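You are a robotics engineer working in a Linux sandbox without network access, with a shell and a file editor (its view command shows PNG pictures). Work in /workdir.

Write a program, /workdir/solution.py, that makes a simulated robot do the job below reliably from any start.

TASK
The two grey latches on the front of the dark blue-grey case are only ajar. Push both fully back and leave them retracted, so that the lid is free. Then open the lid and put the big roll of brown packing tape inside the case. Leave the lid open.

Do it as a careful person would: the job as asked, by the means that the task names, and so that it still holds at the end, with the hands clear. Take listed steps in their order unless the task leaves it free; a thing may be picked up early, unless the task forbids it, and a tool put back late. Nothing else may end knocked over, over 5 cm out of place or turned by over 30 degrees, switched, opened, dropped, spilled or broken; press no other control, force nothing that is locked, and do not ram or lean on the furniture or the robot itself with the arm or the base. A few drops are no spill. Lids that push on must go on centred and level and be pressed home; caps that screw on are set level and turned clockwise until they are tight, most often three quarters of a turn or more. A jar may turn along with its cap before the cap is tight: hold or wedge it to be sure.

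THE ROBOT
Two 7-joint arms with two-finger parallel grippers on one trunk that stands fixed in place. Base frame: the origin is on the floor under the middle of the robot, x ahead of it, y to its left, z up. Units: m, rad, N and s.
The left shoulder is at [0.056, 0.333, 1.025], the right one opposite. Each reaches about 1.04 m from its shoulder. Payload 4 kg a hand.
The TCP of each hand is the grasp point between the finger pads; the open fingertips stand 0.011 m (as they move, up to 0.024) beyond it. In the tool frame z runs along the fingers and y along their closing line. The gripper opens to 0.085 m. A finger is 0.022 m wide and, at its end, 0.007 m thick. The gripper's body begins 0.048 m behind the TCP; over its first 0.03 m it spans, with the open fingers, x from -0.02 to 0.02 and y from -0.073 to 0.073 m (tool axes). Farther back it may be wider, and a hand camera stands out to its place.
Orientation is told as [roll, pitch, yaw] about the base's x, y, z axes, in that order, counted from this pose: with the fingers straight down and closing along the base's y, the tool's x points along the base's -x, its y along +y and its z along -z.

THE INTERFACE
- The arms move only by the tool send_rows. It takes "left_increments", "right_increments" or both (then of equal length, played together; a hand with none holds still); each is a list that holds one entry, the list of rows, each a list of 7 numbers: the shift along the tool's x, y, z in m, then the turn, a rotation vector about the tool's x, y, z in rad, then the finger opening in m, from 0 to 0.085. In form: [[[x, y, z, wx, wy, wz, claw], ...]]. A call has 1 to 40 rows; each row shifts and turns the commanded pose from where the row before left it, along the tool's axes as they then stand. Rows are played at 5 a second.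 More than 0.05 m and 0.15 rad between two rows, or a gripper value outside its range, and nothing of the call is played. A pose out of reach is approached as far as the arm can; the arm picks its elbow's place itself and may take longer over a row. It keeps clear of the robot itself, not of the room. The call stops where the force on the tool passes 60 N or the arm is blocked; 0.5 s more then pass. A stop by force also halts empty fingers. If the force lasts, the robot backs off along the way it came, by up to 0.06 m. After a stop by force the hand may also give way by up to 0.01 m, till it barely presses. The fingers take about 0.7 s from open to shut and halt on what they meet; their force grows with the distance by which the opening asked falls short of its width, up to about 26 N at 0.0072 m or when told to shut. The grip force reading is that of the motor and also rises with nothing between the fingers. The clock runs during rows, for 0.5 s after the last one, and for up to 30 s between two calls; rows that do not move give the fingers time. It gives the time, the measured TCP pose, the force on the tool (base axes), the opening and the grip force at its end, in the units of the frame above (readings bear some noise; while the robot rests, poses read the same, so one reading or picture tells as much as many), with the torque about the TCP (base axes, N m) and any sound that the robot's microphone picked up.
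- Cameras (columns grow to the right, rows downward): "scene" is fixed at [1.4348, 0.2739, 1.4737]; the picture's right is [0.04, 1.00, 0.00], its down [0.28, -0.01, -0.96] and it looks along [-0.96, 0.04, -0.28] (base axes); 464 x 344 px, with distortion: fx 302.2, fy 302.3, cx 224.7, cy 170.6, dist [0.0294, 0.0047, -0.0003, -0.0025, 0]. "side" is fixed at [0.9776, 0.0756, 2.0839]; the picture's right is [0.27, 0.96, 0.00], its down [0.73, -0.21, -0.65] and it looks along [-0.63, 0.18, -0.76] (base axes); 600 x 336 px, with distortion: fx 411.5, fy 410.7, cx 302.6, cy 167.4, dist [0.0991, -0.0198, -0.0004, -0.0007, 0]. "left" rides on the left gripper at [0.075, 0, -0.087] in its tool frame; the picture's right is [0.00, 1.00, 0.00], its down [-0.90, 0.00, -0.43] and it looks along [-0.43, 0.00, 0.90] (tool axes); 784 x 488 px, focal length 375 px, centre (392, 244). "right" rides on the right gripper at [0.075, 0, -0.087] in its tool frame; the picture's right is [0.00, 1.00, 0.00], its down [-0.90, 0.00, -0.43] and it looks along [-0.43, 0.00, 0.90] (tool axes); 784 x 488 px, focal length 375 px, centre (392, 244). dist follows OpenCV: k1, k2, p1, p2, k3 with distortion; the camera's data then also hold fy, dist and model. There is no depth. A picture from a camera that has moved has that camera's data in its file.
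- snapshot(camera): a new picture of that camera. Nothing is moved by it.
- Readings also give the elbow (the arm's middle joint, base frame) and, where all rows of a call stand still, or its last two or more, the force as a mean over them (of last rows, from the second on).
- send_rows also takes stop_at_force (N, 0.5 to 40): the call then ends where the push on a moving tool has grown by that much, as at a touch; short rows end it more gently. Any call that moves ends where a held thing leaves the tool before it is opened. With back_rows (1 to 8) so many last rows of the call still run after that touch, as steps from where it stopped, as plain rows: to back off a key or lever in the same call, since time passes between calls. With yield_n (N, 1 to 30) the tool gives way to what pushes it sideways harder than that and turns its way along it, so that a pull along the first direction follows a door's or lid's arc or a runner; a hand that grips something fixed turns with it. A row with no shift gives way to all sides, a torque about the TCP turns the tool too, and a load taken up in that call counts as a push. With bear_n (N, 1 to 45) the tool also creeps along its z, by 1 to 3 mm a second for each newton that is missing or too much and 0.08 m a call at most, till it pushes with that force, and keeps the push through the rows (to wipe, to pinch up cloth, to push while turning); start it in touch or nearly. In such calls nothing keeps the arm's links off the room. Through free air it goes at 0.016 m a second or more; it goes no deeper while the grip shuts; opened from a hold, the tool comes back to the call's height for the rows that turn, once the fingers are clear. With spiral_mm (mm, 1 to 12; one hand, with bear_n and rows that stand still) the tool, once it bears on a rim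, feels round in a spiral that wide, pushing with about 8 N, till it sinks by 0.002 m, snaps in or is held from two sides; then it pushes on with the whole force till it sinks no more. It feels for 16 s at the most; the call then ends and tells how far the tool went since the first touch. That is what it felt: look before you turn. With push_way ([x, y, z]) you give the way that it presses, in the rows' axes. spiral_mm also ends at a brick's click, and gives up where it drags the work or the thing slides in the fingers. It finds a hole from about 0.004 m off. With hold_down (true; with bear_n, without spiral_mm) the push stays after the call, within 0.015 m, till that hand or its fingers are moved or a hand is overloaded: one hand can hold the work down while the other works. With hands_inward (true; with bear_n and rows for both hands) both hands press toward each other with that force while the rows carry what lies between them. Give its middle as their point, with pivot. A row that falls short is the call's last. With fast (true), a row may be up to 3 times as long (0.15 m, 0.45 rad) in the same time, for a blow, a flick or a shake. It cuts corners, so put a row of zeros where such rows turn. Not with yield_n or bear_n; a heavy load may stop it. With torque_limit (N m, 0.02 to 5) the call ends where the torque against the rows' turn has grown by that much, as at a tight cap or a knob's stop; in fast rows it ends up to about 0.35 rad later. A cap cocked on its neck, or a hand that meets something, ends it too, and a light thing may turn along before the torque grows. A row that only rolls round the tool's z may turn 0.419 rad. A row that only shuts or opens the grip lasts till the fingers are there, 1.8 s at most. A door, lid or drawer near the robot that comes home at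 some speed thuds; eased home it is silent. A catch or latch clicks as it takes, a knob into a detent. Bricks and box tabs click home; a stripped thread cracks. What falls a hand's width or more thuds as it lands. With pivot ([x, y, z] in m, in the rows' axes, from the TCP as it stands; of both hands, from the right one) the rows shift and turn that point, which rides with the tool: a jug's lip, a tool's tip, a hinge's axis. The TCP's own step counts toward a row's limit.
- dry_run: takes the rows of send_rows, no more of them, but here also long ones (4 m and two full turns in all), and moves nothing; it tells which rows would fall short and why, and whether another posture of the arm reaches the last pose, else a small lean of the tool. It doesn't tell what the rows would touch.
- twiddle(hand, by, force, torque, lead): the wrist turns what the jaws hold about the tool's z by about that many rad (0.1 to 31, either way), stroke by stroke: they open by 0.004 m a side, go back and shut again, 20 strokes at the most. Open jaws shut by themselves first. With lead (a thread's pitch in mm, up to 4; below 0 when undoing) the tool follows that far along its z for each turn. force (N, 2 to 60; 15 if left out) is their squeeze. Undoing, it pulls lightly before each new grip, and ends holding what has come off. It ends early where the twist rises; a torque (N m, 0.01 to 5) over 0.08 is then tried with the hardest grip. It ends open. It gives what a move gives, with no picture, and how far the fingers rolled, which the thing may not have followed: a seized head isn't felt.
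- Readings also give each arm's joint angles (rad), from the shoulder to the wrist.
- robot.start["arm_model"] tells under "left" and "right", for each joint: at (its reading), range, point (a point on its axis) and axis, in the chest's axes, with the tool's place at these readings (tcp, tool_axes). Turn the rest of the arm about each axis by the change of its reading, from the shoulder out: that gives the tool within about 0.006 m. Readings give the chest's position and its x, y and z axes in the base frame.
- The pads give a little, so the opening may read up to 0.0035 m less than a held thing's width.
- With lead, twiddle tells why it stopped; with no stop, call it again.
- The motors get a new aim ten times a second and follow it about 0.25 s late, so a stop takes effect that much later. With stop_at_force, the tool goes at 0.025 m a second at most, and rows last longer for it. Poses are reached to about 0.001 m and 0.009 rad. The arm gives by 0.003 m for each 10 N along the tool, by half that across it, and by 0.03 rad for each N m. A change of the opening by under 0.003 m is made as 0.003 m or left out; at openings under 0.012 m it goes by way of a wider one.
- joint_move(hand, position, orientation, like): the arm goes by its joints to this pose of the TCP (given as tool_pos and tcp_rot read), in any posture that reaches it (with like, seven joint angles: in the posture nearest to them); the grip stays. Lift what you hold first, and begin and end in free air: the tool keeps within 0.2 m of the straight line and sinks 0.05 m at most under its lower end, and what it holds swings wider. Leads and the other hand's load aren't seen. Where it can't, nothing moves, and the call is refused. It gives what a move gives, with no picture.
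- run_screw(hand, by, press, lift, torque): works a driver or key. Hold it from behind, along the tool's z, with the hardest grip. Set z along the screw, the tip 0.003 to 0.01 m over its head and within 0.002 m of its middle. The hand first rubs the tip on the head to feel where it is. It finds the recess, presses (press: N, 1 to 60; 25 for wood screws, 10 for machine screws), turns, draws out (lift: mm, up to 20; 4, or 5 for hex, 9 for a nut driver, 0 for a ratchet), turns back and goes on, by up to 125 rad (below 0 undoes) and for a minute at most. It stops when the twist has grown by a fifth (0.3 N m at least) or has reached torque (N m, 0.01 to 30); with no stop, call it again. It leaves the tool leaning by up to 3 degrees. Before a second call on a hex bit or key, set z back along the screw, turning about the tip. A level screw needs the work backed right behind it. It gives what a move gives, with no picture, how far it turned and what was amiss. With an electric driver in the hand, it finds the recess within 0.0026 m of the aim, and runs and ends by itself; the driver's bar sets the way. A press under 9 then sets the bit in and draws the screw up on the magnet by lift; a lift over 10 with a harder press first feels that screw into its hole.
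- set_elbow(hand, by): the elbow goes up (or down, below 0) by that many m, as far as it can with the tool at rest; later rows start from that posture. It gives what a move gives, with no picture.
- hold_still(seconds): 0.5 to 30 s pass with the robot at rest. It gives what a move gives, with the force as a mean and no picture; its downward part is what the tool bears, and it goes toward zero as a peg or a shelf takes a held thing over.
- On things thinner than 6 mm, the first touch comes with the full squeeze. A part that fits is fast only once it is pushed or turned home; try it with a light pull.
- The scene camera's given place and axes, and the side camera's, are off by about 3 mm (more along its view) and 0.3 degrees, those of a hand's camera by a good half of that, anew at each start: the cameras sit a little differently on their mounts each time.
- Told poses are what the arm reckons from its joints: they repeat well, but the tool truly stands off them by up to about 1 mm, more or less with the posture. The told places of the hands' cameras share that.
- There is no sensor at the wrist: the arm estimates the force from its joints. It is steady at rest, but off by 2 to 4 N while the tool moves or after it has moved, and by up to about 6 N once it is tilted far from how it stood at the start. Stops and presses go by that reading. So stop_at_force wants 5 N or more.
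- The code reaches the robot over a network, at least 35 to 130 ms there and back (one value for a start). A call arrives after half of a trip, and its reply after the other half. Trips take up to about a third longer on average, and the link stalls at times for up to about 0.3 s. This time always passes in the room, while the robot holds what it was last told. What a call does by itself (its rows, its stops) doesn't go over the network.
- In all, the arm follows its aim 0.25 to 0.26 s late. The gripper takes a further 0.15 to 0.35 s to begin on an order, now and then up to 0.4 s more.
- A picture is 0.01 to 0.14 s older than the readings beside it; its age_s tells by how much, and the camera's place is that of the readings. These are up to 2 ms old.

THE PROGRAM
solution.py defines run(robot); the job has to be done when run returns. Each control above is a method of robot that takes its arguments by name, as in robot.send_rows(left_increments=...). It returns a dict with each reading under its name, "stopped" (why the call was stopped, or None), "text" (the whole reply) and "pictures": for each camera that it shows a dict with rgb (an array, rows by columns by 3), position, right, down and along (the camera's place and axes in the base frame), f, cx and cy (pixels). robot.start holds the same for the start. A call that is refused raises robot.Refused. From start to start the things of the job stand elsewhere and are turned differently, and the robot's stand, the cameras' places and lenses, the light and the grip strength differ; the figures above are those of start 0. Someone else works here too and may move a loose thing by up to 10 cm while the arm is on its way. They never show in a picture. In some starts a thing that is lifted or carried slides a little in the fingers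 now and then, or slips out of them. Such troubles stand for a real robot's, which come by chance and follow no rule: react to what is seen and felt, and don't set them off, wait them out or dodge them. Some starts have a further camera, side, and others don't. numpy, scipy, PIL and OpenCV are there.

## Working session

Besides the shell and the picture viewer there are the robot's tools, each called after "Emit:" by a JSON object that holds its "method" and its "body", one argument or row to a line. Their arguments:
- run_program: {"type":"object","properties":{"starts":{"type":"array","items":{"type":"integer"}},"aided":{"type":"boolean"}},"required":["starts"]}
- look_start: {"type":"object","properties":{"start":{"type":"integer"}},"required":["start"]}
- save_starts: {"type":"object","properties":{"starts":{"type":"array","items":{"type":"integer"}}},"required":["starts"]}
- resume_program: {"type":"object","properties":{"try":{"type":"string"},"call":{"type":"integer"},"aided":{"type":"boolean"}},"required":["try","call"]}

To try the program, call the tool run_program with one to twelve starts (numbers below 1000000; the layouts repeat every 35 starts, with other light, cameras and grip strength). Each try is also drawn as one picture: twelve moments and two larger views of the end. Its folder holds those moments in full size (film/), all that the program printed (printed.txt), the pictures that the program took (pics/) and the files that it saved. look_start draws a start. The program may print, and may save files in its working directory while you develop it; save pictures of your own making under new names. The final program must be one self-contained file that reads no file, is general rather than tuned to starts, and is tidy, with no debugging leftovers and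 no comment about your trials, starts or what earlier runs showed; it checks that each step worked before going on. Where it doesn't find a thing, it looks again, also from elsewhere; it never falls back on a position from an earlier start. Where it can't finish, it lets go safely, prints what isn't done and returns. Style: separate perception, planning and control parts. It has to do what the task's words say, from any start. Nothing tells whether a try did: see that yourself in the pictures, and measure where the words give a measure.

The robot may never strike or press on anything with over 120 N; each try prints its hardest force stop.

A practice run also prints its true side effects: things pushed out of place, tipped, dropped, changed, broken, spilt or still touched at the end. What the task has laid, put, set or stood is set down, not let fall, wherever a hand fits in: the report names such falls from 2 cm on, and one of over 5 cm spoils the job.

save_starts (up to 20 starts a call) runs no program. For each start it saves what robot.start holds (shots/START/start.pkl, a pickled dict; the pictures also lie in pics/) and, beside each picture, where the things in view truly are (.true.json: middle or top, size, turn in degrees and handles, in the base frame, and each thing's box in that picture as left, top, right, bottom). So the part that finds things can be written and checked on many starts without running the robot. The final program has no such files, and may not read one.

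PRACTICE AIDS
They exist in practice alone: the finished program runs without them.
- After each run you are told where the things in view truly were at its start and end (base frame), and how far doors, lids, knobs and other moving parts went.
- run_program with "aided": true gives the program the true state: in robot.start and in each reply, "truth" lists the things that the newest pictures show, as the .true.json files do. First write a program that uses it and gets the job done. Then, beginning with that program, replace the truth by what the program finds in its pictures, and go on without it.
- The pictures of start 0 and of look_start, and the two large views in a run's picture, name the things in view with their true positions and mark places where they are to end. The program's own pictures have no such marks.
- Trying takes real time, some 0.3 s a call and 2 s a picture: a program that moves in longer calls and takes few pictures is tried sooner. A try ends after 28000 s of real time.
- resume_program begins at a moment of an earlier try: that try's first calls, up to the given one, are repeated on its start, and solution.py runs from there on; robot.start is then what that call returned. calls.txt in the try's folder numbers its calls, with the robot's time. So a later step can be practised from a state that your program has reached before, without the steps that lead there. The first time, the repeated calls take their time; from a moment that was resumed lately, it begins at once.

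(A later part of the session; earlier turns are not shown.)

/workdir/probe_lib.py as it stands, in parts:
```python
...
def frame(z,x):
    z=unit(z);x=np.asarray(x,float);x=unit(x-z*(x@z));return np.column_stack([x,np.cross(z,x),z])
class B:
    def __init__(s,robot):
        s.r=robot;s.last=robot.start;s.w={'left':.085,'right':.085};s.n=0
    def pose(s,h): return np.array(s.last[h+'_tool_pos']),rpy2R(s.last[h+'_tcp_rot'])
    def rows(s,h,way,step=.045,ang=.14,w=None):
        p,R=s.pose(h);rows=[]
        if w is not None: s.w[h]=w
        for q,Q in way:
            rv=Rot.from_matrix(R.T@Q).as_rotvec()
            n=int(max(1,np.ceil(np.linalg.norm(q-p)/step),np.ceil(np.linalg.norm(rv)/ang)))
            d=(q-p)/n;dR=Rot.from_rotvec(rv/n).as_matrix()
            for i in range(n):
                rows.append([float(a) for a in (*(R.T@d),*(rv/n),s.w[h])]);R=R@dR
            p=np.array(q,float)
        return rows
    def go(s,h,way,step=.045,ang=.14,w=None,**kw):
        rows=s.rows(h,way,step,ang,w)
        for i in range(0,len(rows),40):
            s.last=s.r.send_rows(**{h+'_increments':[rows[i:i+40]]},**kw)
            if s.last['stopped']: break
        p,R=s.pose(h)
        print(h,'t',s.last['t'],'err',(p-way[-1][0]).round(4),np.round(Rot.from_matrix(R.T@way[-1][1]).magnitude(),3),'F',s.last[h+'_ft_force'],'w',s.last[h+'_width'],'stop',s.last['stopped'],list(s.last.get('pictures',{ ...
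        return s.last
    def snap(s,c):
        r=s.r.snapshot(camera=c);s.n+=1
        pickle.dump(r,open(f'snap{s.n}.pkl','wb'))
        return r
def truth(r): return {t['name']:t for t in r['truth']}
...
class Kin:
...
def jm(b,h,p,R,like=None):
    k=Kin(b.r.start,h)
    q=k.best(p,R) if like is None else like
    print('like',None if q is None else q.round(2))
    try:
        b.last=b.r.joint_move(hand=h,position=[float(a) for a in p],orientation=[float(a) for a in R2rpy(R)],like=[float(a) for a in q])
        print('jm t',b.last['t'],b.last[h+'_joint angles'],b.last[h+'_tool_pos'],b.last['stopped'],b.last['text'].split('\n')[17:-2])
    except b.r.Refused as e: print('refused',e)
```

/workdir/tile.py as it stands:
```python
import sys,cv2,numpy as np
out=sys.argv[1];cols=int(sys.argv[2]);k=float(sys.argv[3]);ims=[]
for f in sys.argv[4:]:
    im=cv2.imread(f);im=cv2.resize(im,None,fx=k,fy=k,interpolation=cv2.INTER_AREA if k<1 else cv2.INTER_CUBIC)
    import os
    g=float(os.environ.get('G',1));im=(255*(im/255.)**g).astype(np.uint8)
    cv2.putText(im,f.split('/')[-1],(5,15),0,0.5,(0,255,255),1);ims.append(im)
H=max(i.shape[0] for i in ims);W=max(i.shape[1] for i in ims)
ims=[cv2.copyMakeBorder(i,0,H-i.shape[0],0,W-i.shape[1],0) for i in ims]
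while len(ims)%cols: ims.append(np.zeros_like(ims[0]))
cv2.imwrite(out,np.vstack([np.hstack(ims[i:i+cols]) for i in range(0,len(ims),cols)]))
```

View /workdir/v/a.png

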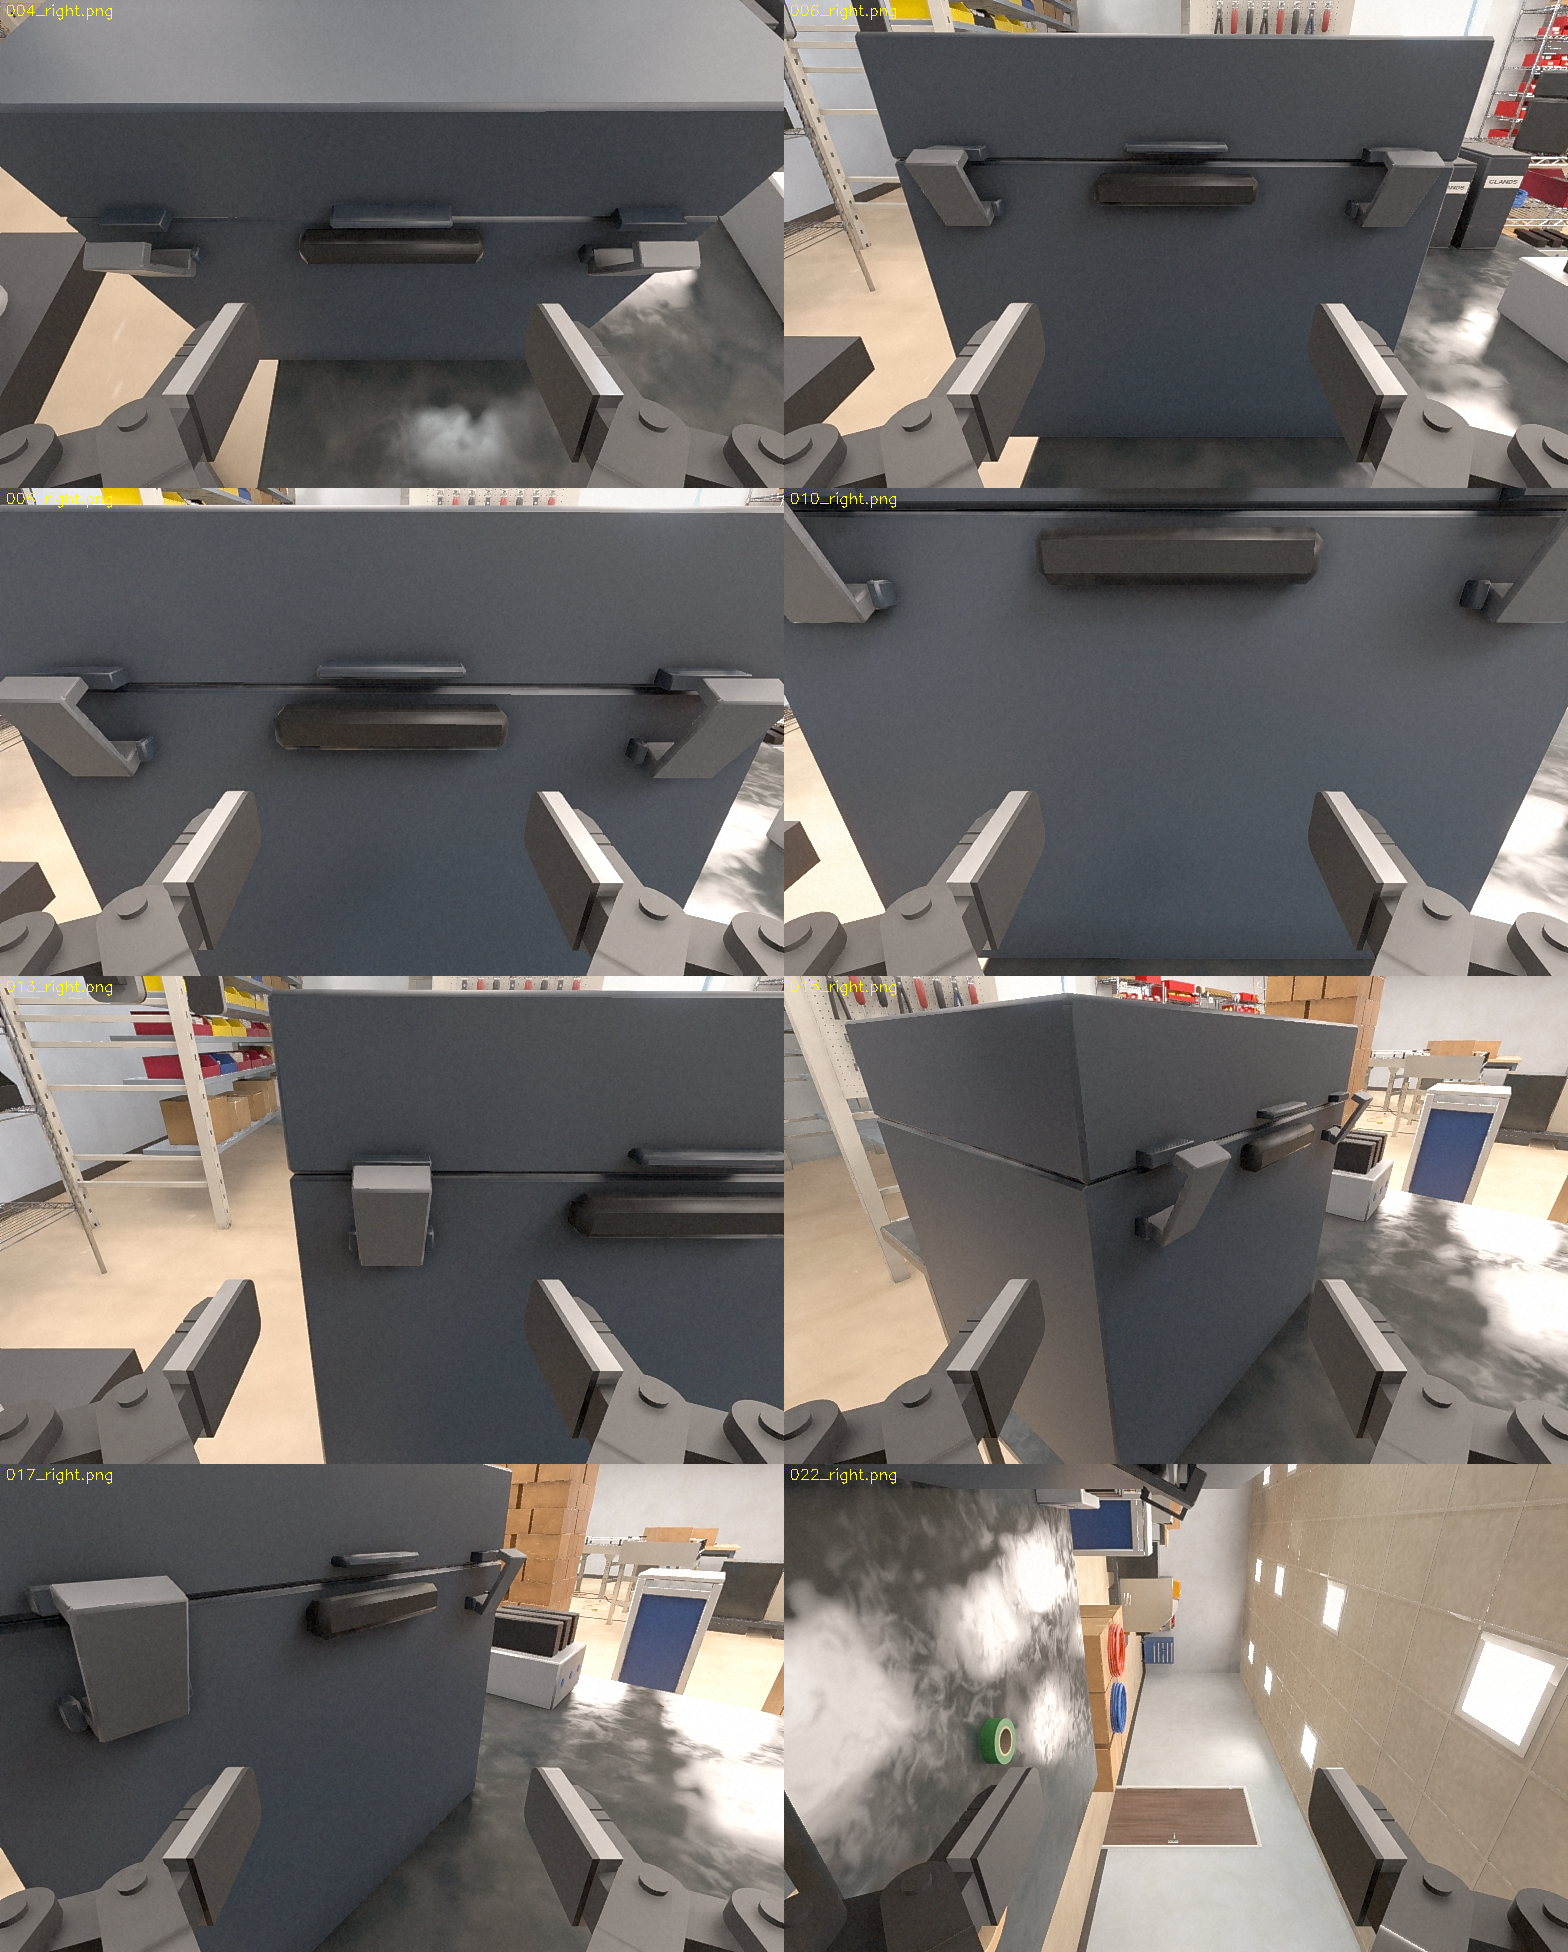

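```bash
cd /workdir; cat > crop.py <<'E'
import sys,cv2,numpy as np
def crop(f,x0,y0,x1,y1,k,g=0.6):
    im=cv2.imread(f)[y0:y1,x0:x1];im=(255*(im/255.)**g).astype(np.uint8)
    im=cv2.resize(im,None,fx=k,fy=k,interpolation=cv2.INTER_CUBIC)
    for x in range(-(-x0//10)*10,x1,10):
        X=int((x-x0+.5)*k);cv2.line(im,(X,0),(X,8),(0,255,255));
        if x%20==0: cv2.putText(im,str(x),(X-12,20),0,0.4,(0,255,255))
        for y in range(-(-y0//10)*10,y1,10): cv2.circle(im,(X,int((y-y0+.5)*k)),1,(0,255,255),-1)
    for y in range(-(-y0//10)*10,y1,10):
        Y=int((y-y0+.5)*k);cv2.putText(im,str(y),(2,Y+4),0,0.4,(0,255,255))
    return im
if __name__=='__main__':
    a=sys.argv[2:];ims=[]
    while a:
        ims.append(crop(a[0],*map(int,a[1:6])));a=a[6:]
    W=max(i.shape[1] for i in ims)
    cv2.imwrite(sys.argv[1],np.vstack([cv2.copyMakeBorder(i,0,4,0,W-i.shape[1],0) for i in ims]))
E
P=runs/005_start29/pics; python3 crop.py v/a.png $P/015_right.png 280 100 600 280 4 $P/017_right.png 20 70 540 290 3; cat $P/024_right.json;  G=0.7 python3 tile.py v/b.png 2 1 $P/024_right.png
```

```text
{"position": [0.3278, 0.2389, 1.0493], "right": [0.0008, -0.0001, 1.0], "down": [-0.4338, -0.901, 0.0004], "along": [0.901, -0.4338, -0.0007], "f": 375.2, "cx": 392.0, "cy": 244.0, "age_s": 0.037}
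```

View /workdir/v/a.png

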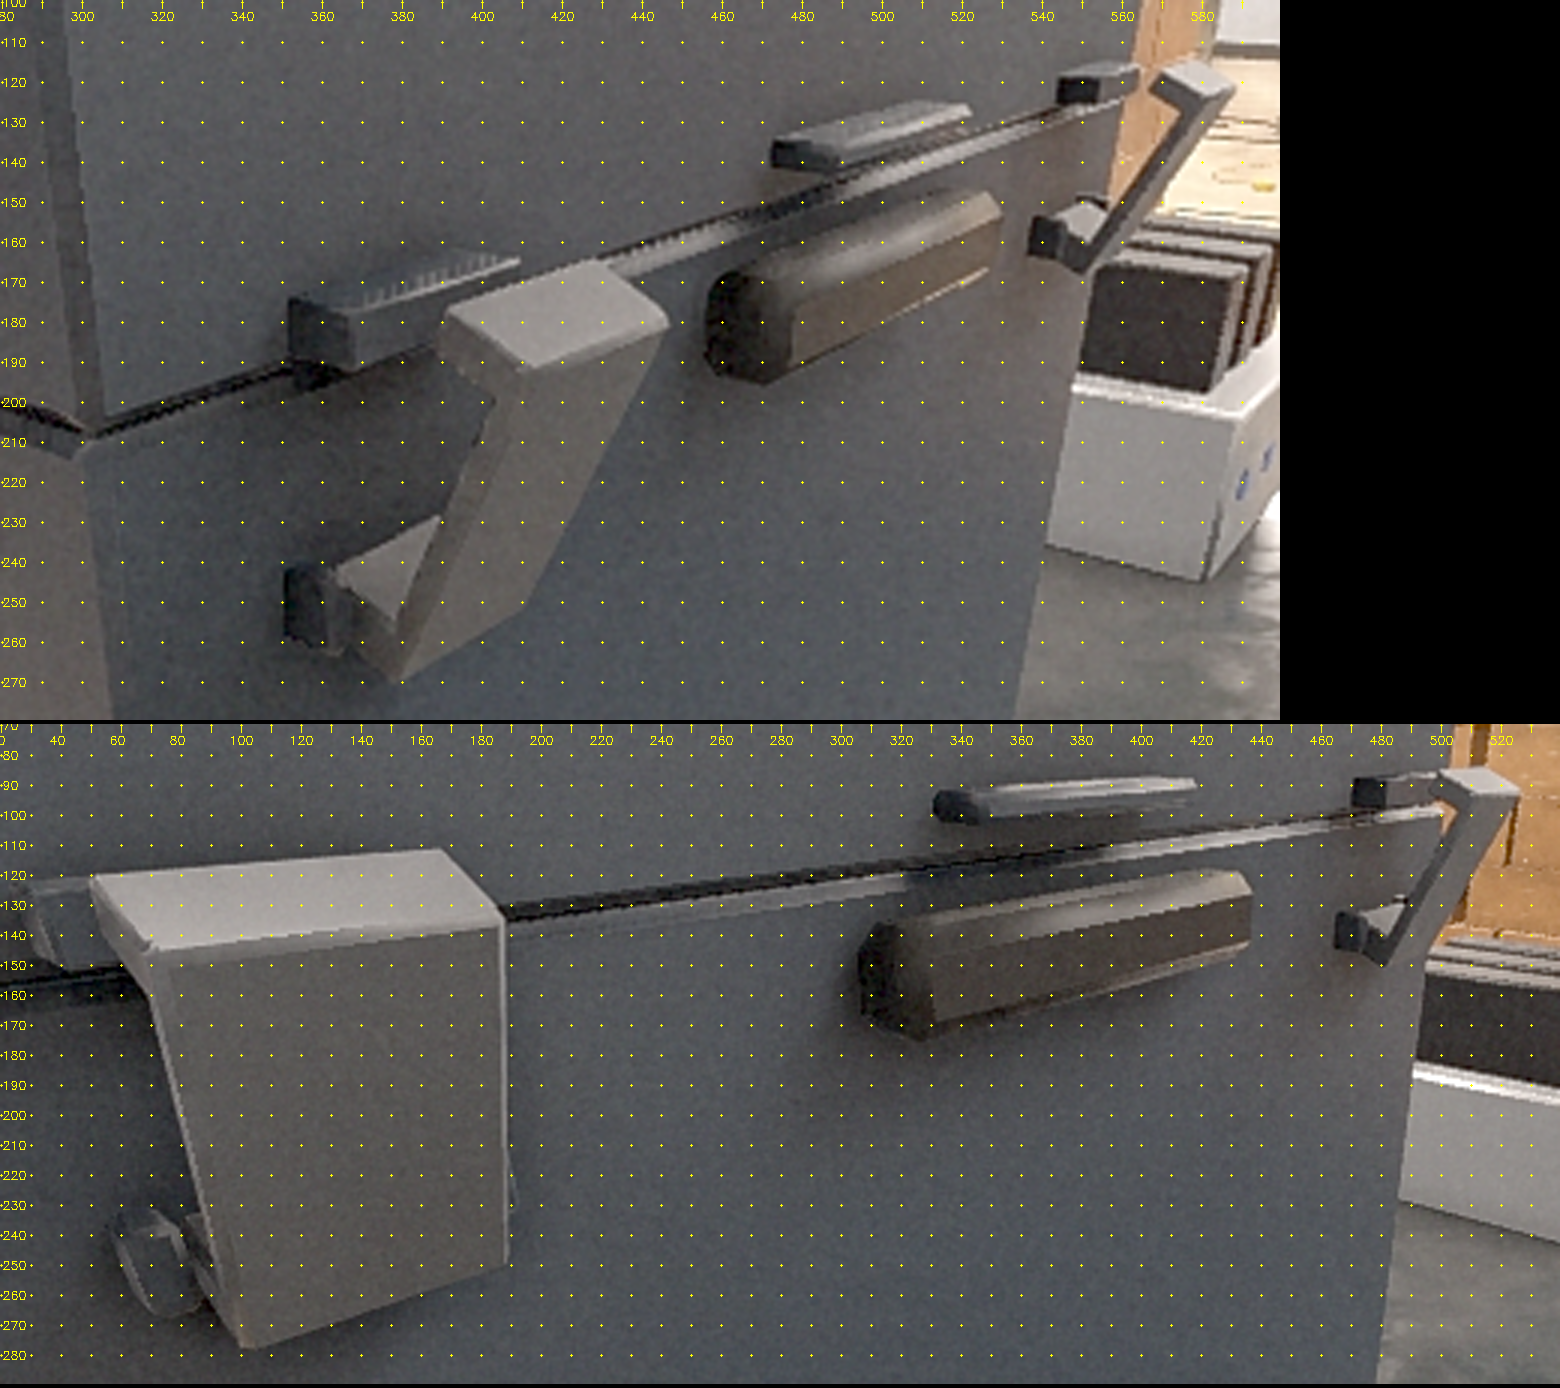

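```bash
cd /workdir; cat > tri.py <<'E'
import json,numpy as np
def ray(f,u,v):
    c=json.load(open(f+'.json'))
    d=np.array(c['along'])+np.array(c['right'])*(u+.5-c['cx'])/c['f']+np.array(c['down'])*(v+.5-c['cy'])/c['f']
    return np.array(c['position']),d/np.linalg.norm(d)
def tri(*obs):
    A=np.zeros((3,3));b=np.zeros(3);rs=[ray(*o) for o in obs]
    for p,d in rs: M=np.eye(3)-np.outer(d,d);A+=M;b+=M@p
    x=np.linalg.solve(A,b);return x,max(np.linalg.norm(np.cross(x-p,d)) for p,d in rs)
def plane(o,ax,val):
    p,d=ray(*o);return p+d*(val-p[ax])/d[ax]
E
python3 - <<'E'
from tri import *
P='runs/005_start29/pics/';a=P+'015_right';b=P+'017_right';c=np.array([.625,.384,0]);e=P+'013_right';f=P+'008_right';g=P+'004_right';h=P+'006_right'
for n,o in dict(top_in_L=[(a,390.5,177),(b,50,120)],top_out_L=[(a,412,192),(b,72,145)],top_in_R=[(a,426,164),(b,167,111)],top_out_R=[(a,447,179),(b,188,136)],bot_out_L=[(a,379,270),(b,102,278)],bot_out_R=[(a,410,251),(b,189,249)],
 corner=[(a,303,208),(e,292,200)],lidtop=[(a,288,20),(e,270,18)]).items():
    x,r=tri(*o);print(n,(x-c).round(4),round(r,4))
for n,o in dict(tabL_top=(a,472,135),tabL_bot=(a,472,141),barLtop=(a,458,168),barLbot=(a,456,190),keepL_top=(a,351,174),keepL_bot=(a,351,188),tabLb=(b,331,93)).items():
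    print(n,(plane(o,1,.384-.13)-c).round(4))
for n,o,x in [('tab tip',(a,487,137),-.03),('tab tip R',(a,522,127),.03),('tab tip R',(b,419,90),.03),('bar',(a,477,179),-.045),('bar',(a,477,193),-.045),('keep',(a,366,178),-.146),('keep',(a,366,193),-.146)]:
    print(n,(plane(o,0,.625+x)-c).round(4))
for n,o in dict(tl=(h,73,34),tr=(h,710,39),sl=(h,112,160),sr=(h,672,162),bl=(g,279,360),tabl=(f,318,184),tabr=(f,464,184)).items(): print(n,(plane(o,1,.384-.13)-c).round(4))
print((plane((g,279,360),2,.8)-c))
E
P=runs/005_start29/pics; python3 crop.py v/a.png $P/008_right.png 260 160 530 280 5 $P/004_right.png 280 190 500 280 6
```

```text
top_in_L [-0.1457 -0.1574  1.0616] 0.0003
top_out_L [-0.1453 -0.1685  1.0569] 0.0002
top_in_R [-0.1175 -0.1566  1.0616] 0.0002
top_out_R [-0.1181 -0.1689  1.056 ] 0.0003
bot_out_L [-0.1461 -0.15    1.0134] 0.0
bot_out_R [-0.1183 -0.1486  1.0125] 0.0001
corner [-0.1744 -0.133   1.0494] 0.0007
lidtop [-0.1739 -0.1356  1.1183] 0.0002
tabL_top [-0.0201 -0.13    1.0596]
tabL_bot [-0.0193 -0.13    1.0553]
barLtop [-0.037  -0.13    1.0394]
barLbot [-0.0376 -0.13    1.0237]
keepL_top [-0.142  -0.13    1.0573]
keepL_bot [-0.1425 -0.13    1.0505]
tabLb [-0.0258 -0.13    1.0612]
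tab tip [-0.03   -0.146   1.0612]
tab tip R [ 0.03   -0.1464  1.0607]
tab tip R [ 0.03   -0.1461  1.0608]
bar [-0.045  -0.149   1.0366]
bar [-0.045  -0.1499  1.0272]
keep [-0.146  -0.1434  1.0585]
keep [-0.146  -0.1431  1.0514]
tl [-0.1763 -0.13    1.1185]
tr [ 0.1775 -0.13    1.1177]
sl [-0.1769 -0.13    1.0488]
sr [ 0.1789 -0.13    1.0487]
bl [-0.131  -0.13    0.7743]
tabl [-0.0334 -0.13    1.0556]
tabr [ 0.0324 -0.13    1.0557]
[-0.12323044 -0.13748078  0.8       ]
```

View /workdir/v/a.png

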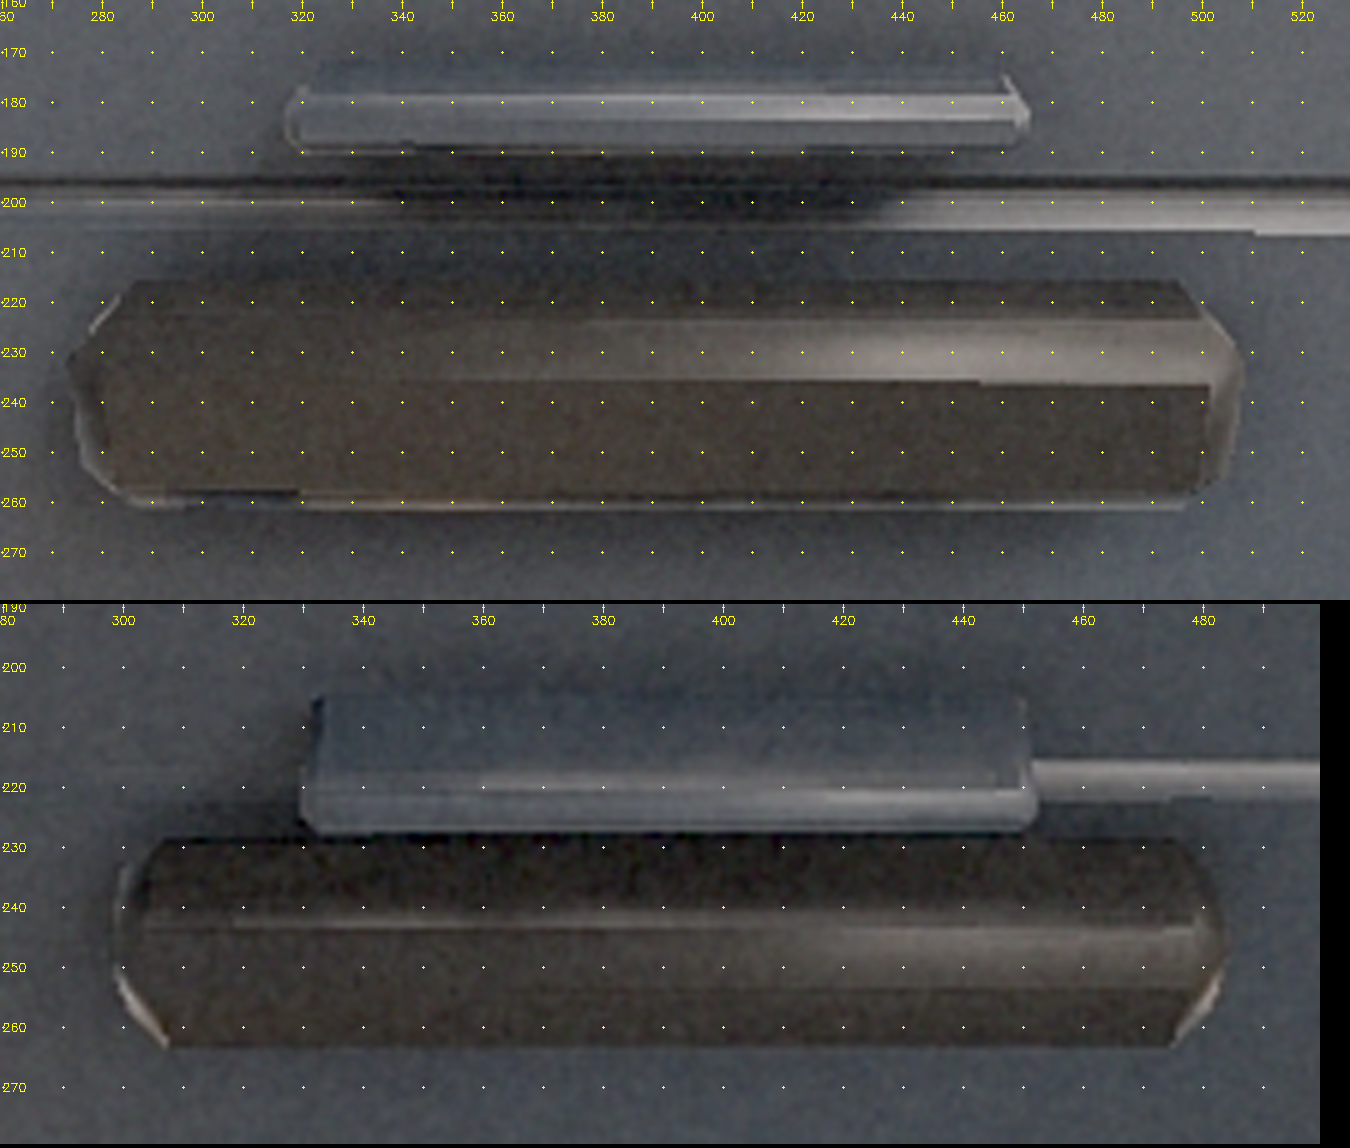

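```bash
cd /workdir; cat > tr.py <<'E'
import pickle,json,glob,numpy as np,os
def load(s):
    d=pickle.load(open(f'/workdir/shots/{s}/start.pkl','rb'))
    T={}
    for f in glob.glob(f'/workdir/shots/{s}/pics/*.true.json'):
        for t in json.load(open(f))['things']: T.setdefault(t['name'],t)
    return d,T
def case_true(T):
    a=np.array(T['left transit case latch']['pivot']);b=np.array(T['right transit case latch']['pivot'])
    yaw=np.arctan2(*(b-a)[1::-1]);c=np.array(T['transit case lid']['centre'])[:2]
    return c,yaw
E
python3 - <<'E'
from tr import *
for s in range(35):
    d,T=load(s);c,yaw=case_true(T);R=np.array([[np.cos(yaw),np.sin(yaw)],[-np.sin(yaw),np.cos(yaw)]])
    L=R@(np.array([.06,.33])-c);Rr=R@(np.array([.06,-.33])-c);r=R@(np.array(T['packing tape roll']['centre'][:2])-c)
    n=np.linalg.norm
    f=lambda S:'far latch %.2f tab %.2f tabopen %.2f centre %.2f roll %.2f'%(n(S-[.13,-.16]),n(S-[0,-.14]),n(S-[0,.2]),n(S),n(S-r))
    print(s,'%4.0f'%np.degrees(yaw),'L',L.round(2),f(L),'| R',Rr.round(2),f(Rr),'| roll',r.round(2))
print(load(3)[1]['insulating tape'],load(18)[1]['parts bin'],load(18)[1]['parts carton'],load(18)[1]['transit case lid'],load(18)[1]['left transit case latch'])
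E
```

```text
0   45 L [-0.5  -0.29] far latch 0.64 tab 0.52 tabopen 0.70 centre 0.58 roll 0.46 | R [-0.96 -0.75] far latch 1.25 tab 1.14 tabopen 1.36 centre 1.22 roll 0.92 | roll [-0.08 -0.5 ]
1  -48 L [-0.77 -0.24] far latch 0.91 tab 0.78 tabopen 0.89 centre 0.81 roll 0.89 | R [-0.28 -0.68] far latch 0.66 tab 0.61 tabopen 0.92 centre 0.74 roll 0.40 | roll [ 0.07 -0.5 ]
2    3 L [-0.64  0.07] far latch 0.80 tab 0.67 tabopen 0.65 centre 0.64 roll 0.95 | R [-0.67 -0.59] far latch 0.91 tab 0.81 tabopen 1.04 centre 0.89 roll 0.68 | roll [ 0.01 -0.62]
3  -44 L [-0.93 -0.05] far latch 1.07 tab 0.93 tabopen 0.96 centre 0.93 roll 0.85 | R [-0.47 -0.53] far latch 0.71 tab 0.61 tabopen 0.87 centre 0.71 roll 0.30 | roll [-0.18 -0.45]
4   45 L [-0.5  -0.13] far latch 0.63 tab 0.50 tabopen 0.60 centre 0.52 roll 0.52 | R [-0.97 -0.6 ] far latch 1.18 tab 1.07 tabopen 1.25 centre 1.14 roll 0.99 | roll [-0.01 -0.31]
5  -45 L [-0.81 -0.16] far latch 0.94 tab 0.81 tabopen 0.89 centre 0.83 roll 0.96 | R [-0.34 -0.62] far latch 0.66 tab 0.59 tabopen 0.89 centre 0.71 roll 0.61 | roll [ 0.14 -0.25]
6   -2 L [-0.72 -0.08] far latch 0.85 tab 0.72 tabopen 0.77 centre 0.72 roll 0.76 | R [-0.7  -0.74] far latch 1.01 tab 0.92 tabopen 1.17 centre 1.02 roll 0.62 | roll [-0.11 -0.53]
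7   45 L [-0.42 -0.24] far latch 0.56 tab 0.43 tabopen 0.61 centre 0.49 roll 0.41 | R [-0.89 -0.71] far latch 1.16 tab 1.05 tabopen 1.27 centre 1.14 roll 0.80 | roll [-0.11 -0.52]
8    1 L [-0.72 -0.01] far latch 0.87 tab 0.73 tabopen 0.75 centre 0.72 roll 0.86 | R [-0.74 -0.67] far latch 1.00 tab 0.91 tabopen 1.14 centre 0.99 roll 0.68 | roll [-0.06 -0.55]
9  -45 L [-0.82 -0.06] far latch 0.95 tab 0.82 tabopen 0.86 centre 0.82 roll 0.88 | R [-0.35 -0.52] far latch 0.60 tab 0.52 tabopen 0.81 centre 0.63 roll 0.32 | roll [-0.04 -0.45]
10   43 L [-0.46 -0.14] far latch 0.59 tab 0.46 tabopen 0.58 centre 0.48 roll 0.33 | R [-0.91 -0.62] far latch 1.14 tab 1.03 tabopen 1.23 centre 1.11 roll 0.81 | roll [-0.18 -0.3 ]
11    0 L [-0.66  0.28] far latch 0.91 tab 0.79 tabopen 0.67 centre 0.72 roll 0.95 | R [-0.66 -0.38] far latch 0.82 tab 0.71 tabopen 0.88 centre 0.76 roll 0.64 | roll [-0.03 -0.42]
12  -53 L [-0.91 -0.17] far latch 1.04 tab 0.91 tabopen 0.99 centre 0.93 roll 0.90 | R [-0.39 -0.57] far latch 0.66 tab 0.58 tabopen 0.86 centre 0.69 roll 0.31 | roll [-0.08 -0.52]
13    0 L [-0.66 -0.05] far latch 0.80 tab 0.67 tabopen 0.71 centre 0.67 roll 0.58 | R [-0.66 -0.71] far latch 0.97 tab 0.87 tabopen 1.13 centre 0.97 roll 0.61 | roll [-0.17 -0.35]
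14  -97 L [-1.08 -0.47] far latch 1.24 tab 1.12 tabopen 1.27 centre 1.17 roll 1.04 | R [-0.42 -0.39] far latch 0.60 tab 0.49 tabopen 0.72 centre 0.57 roll 0.38 | roll [-0.05 -0.33]
15   -6 L [-0.71 -0.12] far latch 0.84 tab 0.71 tabopen 0.78 centre 0.72 roll 0.86 | R [-0.64 -0.78] far latch 0.99 tab 0.91 tabopen 1.17 centre 1.01 roll 0.84 | roll [ 0.11 -0.4 ]
16  -45 L [-0.88 -0.06] far latch 1.02 tab 0.89 tabopen 0.92 centre 0.88 roll 1.02 | R [-0.42 -0.53] far latch 0.66 tab 0.57 tabopen 0.84 centre 0.67 roll 0.57 | roll [ 0.11 -0.3 ]
17  -45 L [-0.92 -0.08] far latch 1.05 tab 0.92 tabopen 0.96 centre 0.92 roll 0.95 | R [-0.45 -0.54] far latch 0.69 tab 0.60 tabopen 0.87 centre 0.70 roll 0.55 | roll [ 0.02 -0.25]
18   -2 L [-0.65  0.22] far latch 0.87 tab 0.74 tabopen 0.65 centre 0.69 roll 1.02 | R [-0.63 -0.44] far latch 0.81 tab 0.70 tabopen 0.90 centre 0.77 roll 0.85 | roll [ 0.21 -0.33]
19  -45 L [-0.84 -0.11] far latch 0.97 tab 0.84 tabopen 0.89 centre 0.85 roll 0.96 | R [-0.37 -0.57] far latch 0.65 tab 0.57 tabopen 0.86 centre 0.69 roll 0.60 | roll [ 0.11 -0.22]
20  -45 L [-0.92 -0.02] far latch 1.06 tab 0.92 tabopen 0.94 centre 0.92 roll 0.93 | R [-0.45 -0.48] far latch 0.66 tab 0.57 tabopen 0.82 centre 0.66 roll 0.45 | roll [-0.03 -0.31]
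21  -45 L [-0.97  0.01] far latch 1.11 tab 0.98 tabopen 0.98 centre 0.97 roll 1.10 | R [-0.5  -0.45] far latch 0.69 tab 0.59 tabopen 0.82 centre 0.67 roll 0.63 | roll [ 0.1  -0.26]
22  -48 L [-0.87 -0.15] far latch 1.00 tab 0.87 tabopen 0.94 centre 0.88 roll 0.87 | R [-0.38 -0.59] far latch 0.67 tab 0.59 tabopen 0.88 centre 0.70 roll 0.31 | roll [-0.08 -0.52]
23   46 L [-0.53  0.03] far latch 0.69 tab 0.56 tabopen 0.56 centre 0.53 roll 0.67 | R [-1.01 -0.43] far latch 1.17 tab 1.05 tabopen 1.18 centre 1.09 roll 0.75 | roll [-0.27 -0.58]
24  -40 L [-0.88 -0.12] far latch 1.01 tab 0.88 tabopen 0.93 centre 0.89 roll 0.85 | R [-0.45 -0.62] far latch 0.75 tab 0.66 tabopen 0.94 centre 0.77 roll 0.45 | roll [-0.07 -0.39]
25  -45 L [-0.92 -0.01] far latch 1.06 tab 0.92 tabopen 0.94 centre 0.92 roll 0.77 | R [-0.45 -0.48] far latch 0.66 tab 0.56 tabopen 0.81 centre 0.66 roll 0.34 | roll [-0.19 -0.27]
26    0 L [-0.72 -0.  ] far latch 0.86 tab 0.73 tabopen 0.75 centre 0.72 roll 0.88 | R [-0.72 -0.66] far latch 0.99 tab 0.89 tabopen 1.12 centre 0.98 roll 0.94 | roll [ 0.13 -0.26]
27    0 L [-0.66  0.22] far latch 0.88 tab 0.76 tabopen 0.67 centre 0.70 roll 0.99 | R [-0.66 -0.44] far latch 0.84 tab 0.73 tabopen 0.92 centre 0.80 roll 0.67 | roll [ 0.   -0.51]
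28  -49 L [-1.01 -0.04] far latch 1.15 tab 1.02 tabopen 1.04 centre 1.01 roll 1.04 | R [-0.52 -0.47] far latch 0.72 tab 0.61 tabopen 0.85 centre 0.70 roll 0.45 | roll [-0.06 -0.46]
29    0 L [-0.56 -0.05] far latch 0.70 tab 0.57 tabopen 0.62 centre 0.57 roll 0.71 | R [-0.56 -0.71] far latch 0.89 tab 0.81 tabopen 1.07 centre 0.91 roll 0.54 | roll [-0.05 -0.54]
30    0 L [-0.66 -0.03] far latch 0.81 tab 0.67 tabopen 0.70 centre 0.67 roll 0.57 | R [-0.66 -0.69] far latch 0.95 tab 0.86 tabopen 1.11 centre 0.96 roll 0.61 | roll [-0.17 -0.32]
31   51 L [-0.49 -0.03] far latch 0.64 tab 0.50 tabopen 0.54 centre 0.49 roll 0.71 | R [-1.   -0.44] far latch 1.17 tab 1.05 tabopen 1.19 centre 1.10 roll 0.96 | roll [-0.05 -0.58]
32    0 L [-0.66  0.24] far latch 0.89 tab 0.76 tabopen 0.67 centre 0.71 roll 0.73 | R [-0.66 -0.42] far latch 0.84 tab 0.72 tabopen 0.91 centre 0.79 roll 0.58 | roll [-0.11 -0.24]
33    0 L [-0.66  0.04] far latch 0.82 tab 0.69 tabopen 0.68 centre 0.67 roll 0.84 | R [-0.66 -0.62] far latch 0.92 tab 0.82 tabopen 1.05 centre 0.91 roll 0.59 | roll [-0.08 -0.55]
34  -45 L [-0.98  0.04] far latch 1.13 tab 1.00 tabopen 1.00 centre 0.99 roll 0.97 | R [-0.52 -0.42] far latch 0.70 tab 0.59 tabopen 0.81 centre 0.67 roll 0.41 | roll [-0.11 -0.39]
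{'name': 'insulating tape', 'centre': [0.561, -0.561, 0.809], 'size': [0.062, 0.062, 0.019], 'yaw': -45.0, 'tilt': 0, 'foot_top_z': [0.8, 0.819], 'box': [245, 332, 265, 338]} {'name': 'parts bin', 'centre': [0.7, 0.4, 0.9], 'size': [0.302, 0.3, 0.2], 'yaw': 90.0, 'tilt': 0, 'foot_top_z': [0.8, 1.0], 'box': [260, 88, 337, 134]} {'name': 'parts carton', 'centre': [0.73, 0.4, 0.874], 'size': [0.065, 0.176, 0.14], 'yaw': 91.0, 'tilt': 0, 'foot_top_z': [0.804, 0.944]} {'name': 'transit case lid', 'centre': [0.704, 0.089, 1.102], 'handles': [[0.7, -0.053, 1.06]], 'moves': 'turns', 'axis': [-1.0, 0.03, 0.0], 'pivot': [0.708, 0.225, 1.05], 'now': -0.0, 'shut_open': [0.0, 105.0], 'box': [264, 112, 389, 197]} {'name': 'left transit case latch', 'centre': [0.57, -0.059, 1.035], 'handles': [[0.569, -0.07, 1.056]], 'moves': 'turns', 'axis': [1.0, -0.03, 0.0], 'pivot': [0.57, -0.043, 1.022], 'now': 25.0, 'shut_open': [0.0, 80.0], 'box': [284, 197, 295, 207]}
```

```bash
cd /workdir; cat >> probe_lib.py <<'E'
def caseframe(T):
    a=np.array(T['left transit case latch']['pivot']);b=np.array(T['right transit case latch']['pivot'])
    yaw=np.arctan2(*(b-a)[1::-1]);C=Rot.from_euler('z',yaw).as_matrix()
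    c=(a+b)/2+C@[0,.137,0];c[2]=0
    return c,C
def now(b):
    return {t['name'][:18]:t['now'] for t in b.last.get('truth',[]) if 'now' in t}
E
cat > p1.py <<'E'
def run(robot):
    b=B(robot)
    c,C=caseframe(truth(robot.start))
    h='right'
    Rc=frame([0,0.55,-0.83],[0,-1,0]);R=C@Rc
    tip=np.array([-0.011,0,0.024])
    def at(p): return (c+C@np.array(p)-R@tip,R)
    jm(b,h,*at([-0.13,-0.19,1.15]))
    for x in (-0.13,0.13):
        b.go(h,[at([x,-0.19,1.12]),at([x,-0.152,1.075])],w=0.0)
        b.snap(h)
        F0=np.array(b.last[h+'_ft_force'])
        for a in range(25,100,8):
            t=np.radians(a);r=.0445
            p=[x,-0.137-r*np.sin(t)+0.002,1.022+r*np.cos(t)]
            b.go(h,[at(p)],step=.005)
            print('   ',a,now(b),(C.T@(b.last[h+'_ft_force']-F0)).round(1),[l for l in b.last['text'].split('\n') if 'sound' in l or 'heard' in l])
            if np.linalg.norm(b.last[h+'_ft_force']-F0)>15: break
        b.snap(h)
        b.go(h,[at([x,-0.19,1.12])]);print(now(b),now(type('a',(),{'last':b.snap(h)})))
E
cat probe_lib.py p1.py > solution.py
```

```text
(no output)
```

Emit:
{"method": "run_program", "body": {
  "starts": [25],
  "aided": true
}}

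```text
start 25: the program ran to its end; ended at 39 s after 30 calls; force stops 0; side effects: none; picture: runs/006_start25/film.png
truly, at the start (base frame, m): left transit case latch middle [0.518, -0.324, 1.035], turned to 25.0 degrees (shut 0.0, open 80.0); right transit case latch middle [0.702, -0.508, 1.035], turned to 25.0 degrees (shut 0.0, open 80.0); transit case lid middle [0.717, -0.308, 1.102], turned to -0.0 degrees (shut 0.0, open 105.0); packing tape roll middle [0.398, -0.366, 0.824], turned 106.0 degrees; transit case middle [0.712, -0.313, 0.925], turned -45.0 degrees
truly, at the end (base frame, m): left transit case latch middle [0.515, -0.326, 1.016], turned to 80.0 degrees (shut 0.0, open 80.0); right transit case latch middle [0.699, -0.51, 1.016], turned to 80.0 degrees (shut 0.0, open 80.0); transit case lid middle [0.717, -0.308, 1.102], turned to -0.0 degrees (shut 0.0, open 105.0); packing tape roll middle [0.398, -0.366, 0.824], turned 106.0 degrees; transit case middle [0.712, -0.313, 0.925], turned -45.0 degrees; valve manifold middle [1.025, -0.53, 0.87], turned -45.0 degrees
truly, parts that move: left transit case latch turns from 0 (shut) to 80 (open) degrees: 25 at the start, 25 to 80 on the way, 80 at the end; right transit case latch turns from 0 (shut) to 80 (open) degrees: 25 at the start, 25 to 80 on the way, 80 at the end; transit case lid turns from 0 (shut) to 105 (open) degrees: -0 at the start, -0 to -0 on the way, -0 at the end
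op None []
{'left transit case ': 80.0, 'right transit case': 25.1, 'transit case lid': -0.0} {'left transit case ': 80.0, 'right transit case': 25.1, 'transit case lid': -0.0}
right t 27.0 err [ 0.0001 -0.001   0.0003] 0.003 F [-1.2, -1.4, 0.9] w 0.0 stop None []
right t 28.2 err [-0.0019 -0.0019  0.0019] 0.005 F [-4.4, -2.6, 4.1] w 0.0 stop None []
    25 {'left transit case ': 80.0, 'right transit case': 30.0, 'transit case lid': -0.0} [-1.4 -3.1  3.2] []
right t 29.2 err [-0.0001  0.0003  0.002 ] 0.005 F [-4.4, -2.8, 6.3] w 0.0 stop None []
    33 {'left transit case ': 80.0, 'right transit case': 34.6, 'transit case lid': -0.0} [-1.3 -3.2  5.4] []
right t 30.2 err [-0.0009 -0.0004  0.0002] 0.005 F [-8.9, -2.5, 6.2] w 0.0 stop None []
    41 {'left transit case ': 80.0, 'right transit case': 45.4, 'transit case lid': -0.0} [-4.7 -6.2  5.3] []
right t 31.1 err [-0.0008 -0.0009 -0.0008] 0.003 F [-8.5, -5.4, 6.6] w 0.0 stop None []
    49 {'left transit case ': 80.0, 'right transit case': 54.6, 'transit case lid': -0.0} [-2.4 -8.   5.7] []
right t 32.0 err [ 0.0028  0.0037 -0.0034] 0.003 F [-1.5, -0.9, 0.2] w 0.0 stop None []
    57 {'left transit case ': 80.0, 'right transit case': 72.9, 'transit case lid': -0.0} [-0.6  0.1 -0.7] []
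right t 33.0 err [ 0.0003 -0.0003 -0.    ] 0.003 F [-2.2, -0.5, -0.6] w 0.0 stop None []
    65 {'left transit case ': 80.0, 'right transit case': 72.9, 'transit case lid': -0.0} [-1.3 -0.1 -1.5] []
right t 34.1 err [-0.0004  0.0003 -0.    ] 0.003 F [-2.3, 0.2, 0.0] w 0.0 stop None []
    73 {'left transit case ': 80.0, 'right transit case': 75.1, 'transit case lid': -0.0} [-1.9  0.4 -0.9] []
right t 35.1 err [ 0.0003 -0.0003  0.002 ] 0.003 F [-3.1, -0.4, 1.4] w 0.0 stop None []
    81 {'left transit case ': 80.0, 'right transit case': 80.0, 'transit case lid': -0.0} [-2.1 -0.6  0.5] []
right t 36.1 err [-0.0004 -0.0012  0.0068] 0.008 F [-4.6, -0.2, 13.4] w 0.0 stop None []
    89 {'left transit case ': 80.0, 'right transit case': 80.0, 'transit case lid': -0.0} [-3.3 -1.5 12.5] []
right t 37.3 err [-0.0007 -0.0013  0.0126] 0.019 F [-8.5, -1.9, 27.7] w 0.0 stop None []
    97 {'left transit case ': 80.0, 'right transit case': 80.0, 'transit case lid': -0.0} [-4.8 -5.5 26.8] []
right t 38.6 err [ 0.0033  0.003  -0.021 ] 0.03 F [-2.1, 0.6, -0.9] w 0.0 stop None []
{'left transit case ': 80.0, 'right transit case': 80.0, 'transit case lid': -0.0} {'left transit case ': 80.0, 'right transit case': 80.0, 'transit case lid': -0.0}
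```

```bash
cd /workdir; python3 - <<'E'
s=open('probe_lib.py').read()
s=s.replace("s.r=robot;s.last=robot.start;s.w={'left':.085,'right':.085};s.n=0","s.r=robot;s.last=robot.start;s.w={'left':.085,'right':.085};s.n=0;s.cmd={}")
s=s.replace("p,R=s.pose(h);rows=[]","p,R=s.cmd.get(h) or s.pose(h);rows=[]")
s=s.replace("            if s.last['stopped']: break\n","            if s.last['stopped']: break\n        s.cmd[h]=None if s.last['stopped'] or 'out of reach' in s.last['text'] else way[-1]\n        x=[l for l in s.last['text'].split('\\n')[17:] if not l.startswith('chest') and 'joints allow' not in l]\n        if x: print(x)\n")
s=s.replace("        print('jm t'","        b.cmd[h]=(p,R);print('jm t'")
s=s.replace("k=Kin(b.r.start,h)","k=Kin(pickle.load(open('/workdir/shots/0/start.pkl','rb')),h)")
open('probe_lib.py','w').write(s)
E
cat > p1.py <<'E'
def run(robot):
    b=B(robot)
    print(robot.start.keys())
    c,C=caseframe(truth(robot.start))
    h='right'
    def lid(th,p,Rc):
        L=Rot.from_euler('x',-np.radians(th)).as_matrix();H=np.array([0,.136,1.05])
        return c+C@(H+L@(np.array(p)-H)),C@L@Rc
    ph=np.radians(0)
    z=np.array([np.sin(ph),np.cos(ph),0]);Rc=frame(z,[1,0,0])
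    tcp=np.array([0,-0.1365,1.060])-z*0.024
    jm(b,h,*lid(0,tcp+[0,-0.06,0.1],Rc))
    b.go(h,[lid(0,tcp+[0,-0.04,0],Rc)],w=0.013);b.snap(h)
    b.go(h,[lid(0,tcp,Rc)],step=.01);b.snap(h)
    b.go(h,[lid(0,tcp,Rc)],w=0.0);b.snap(h)
    F0=np.array(b.last[h+'_ft_force'])
    for th in (2,5,10,15,20):
        b.go(h,[lid(th,tcp,Rc)],step=.01);print('   ',th,now(b),(C.T@(b.last[h+'_ft_force']-F0)).round(1))
    b.snap(h)
    b.go(h,[lid(th,tcp,Rc)],w=0.03);print(now(b))
    b.go(h,[lid(th,tcp+[0,-.05,0],Rc)],w=0.03);print(now(b))
    b.last=robot.hold_still(seconds=3);print(b.last['text'])
    b.snap(h)
E
cat probe_lib.py p1.py > solution.py
```

```text
(no output)
```

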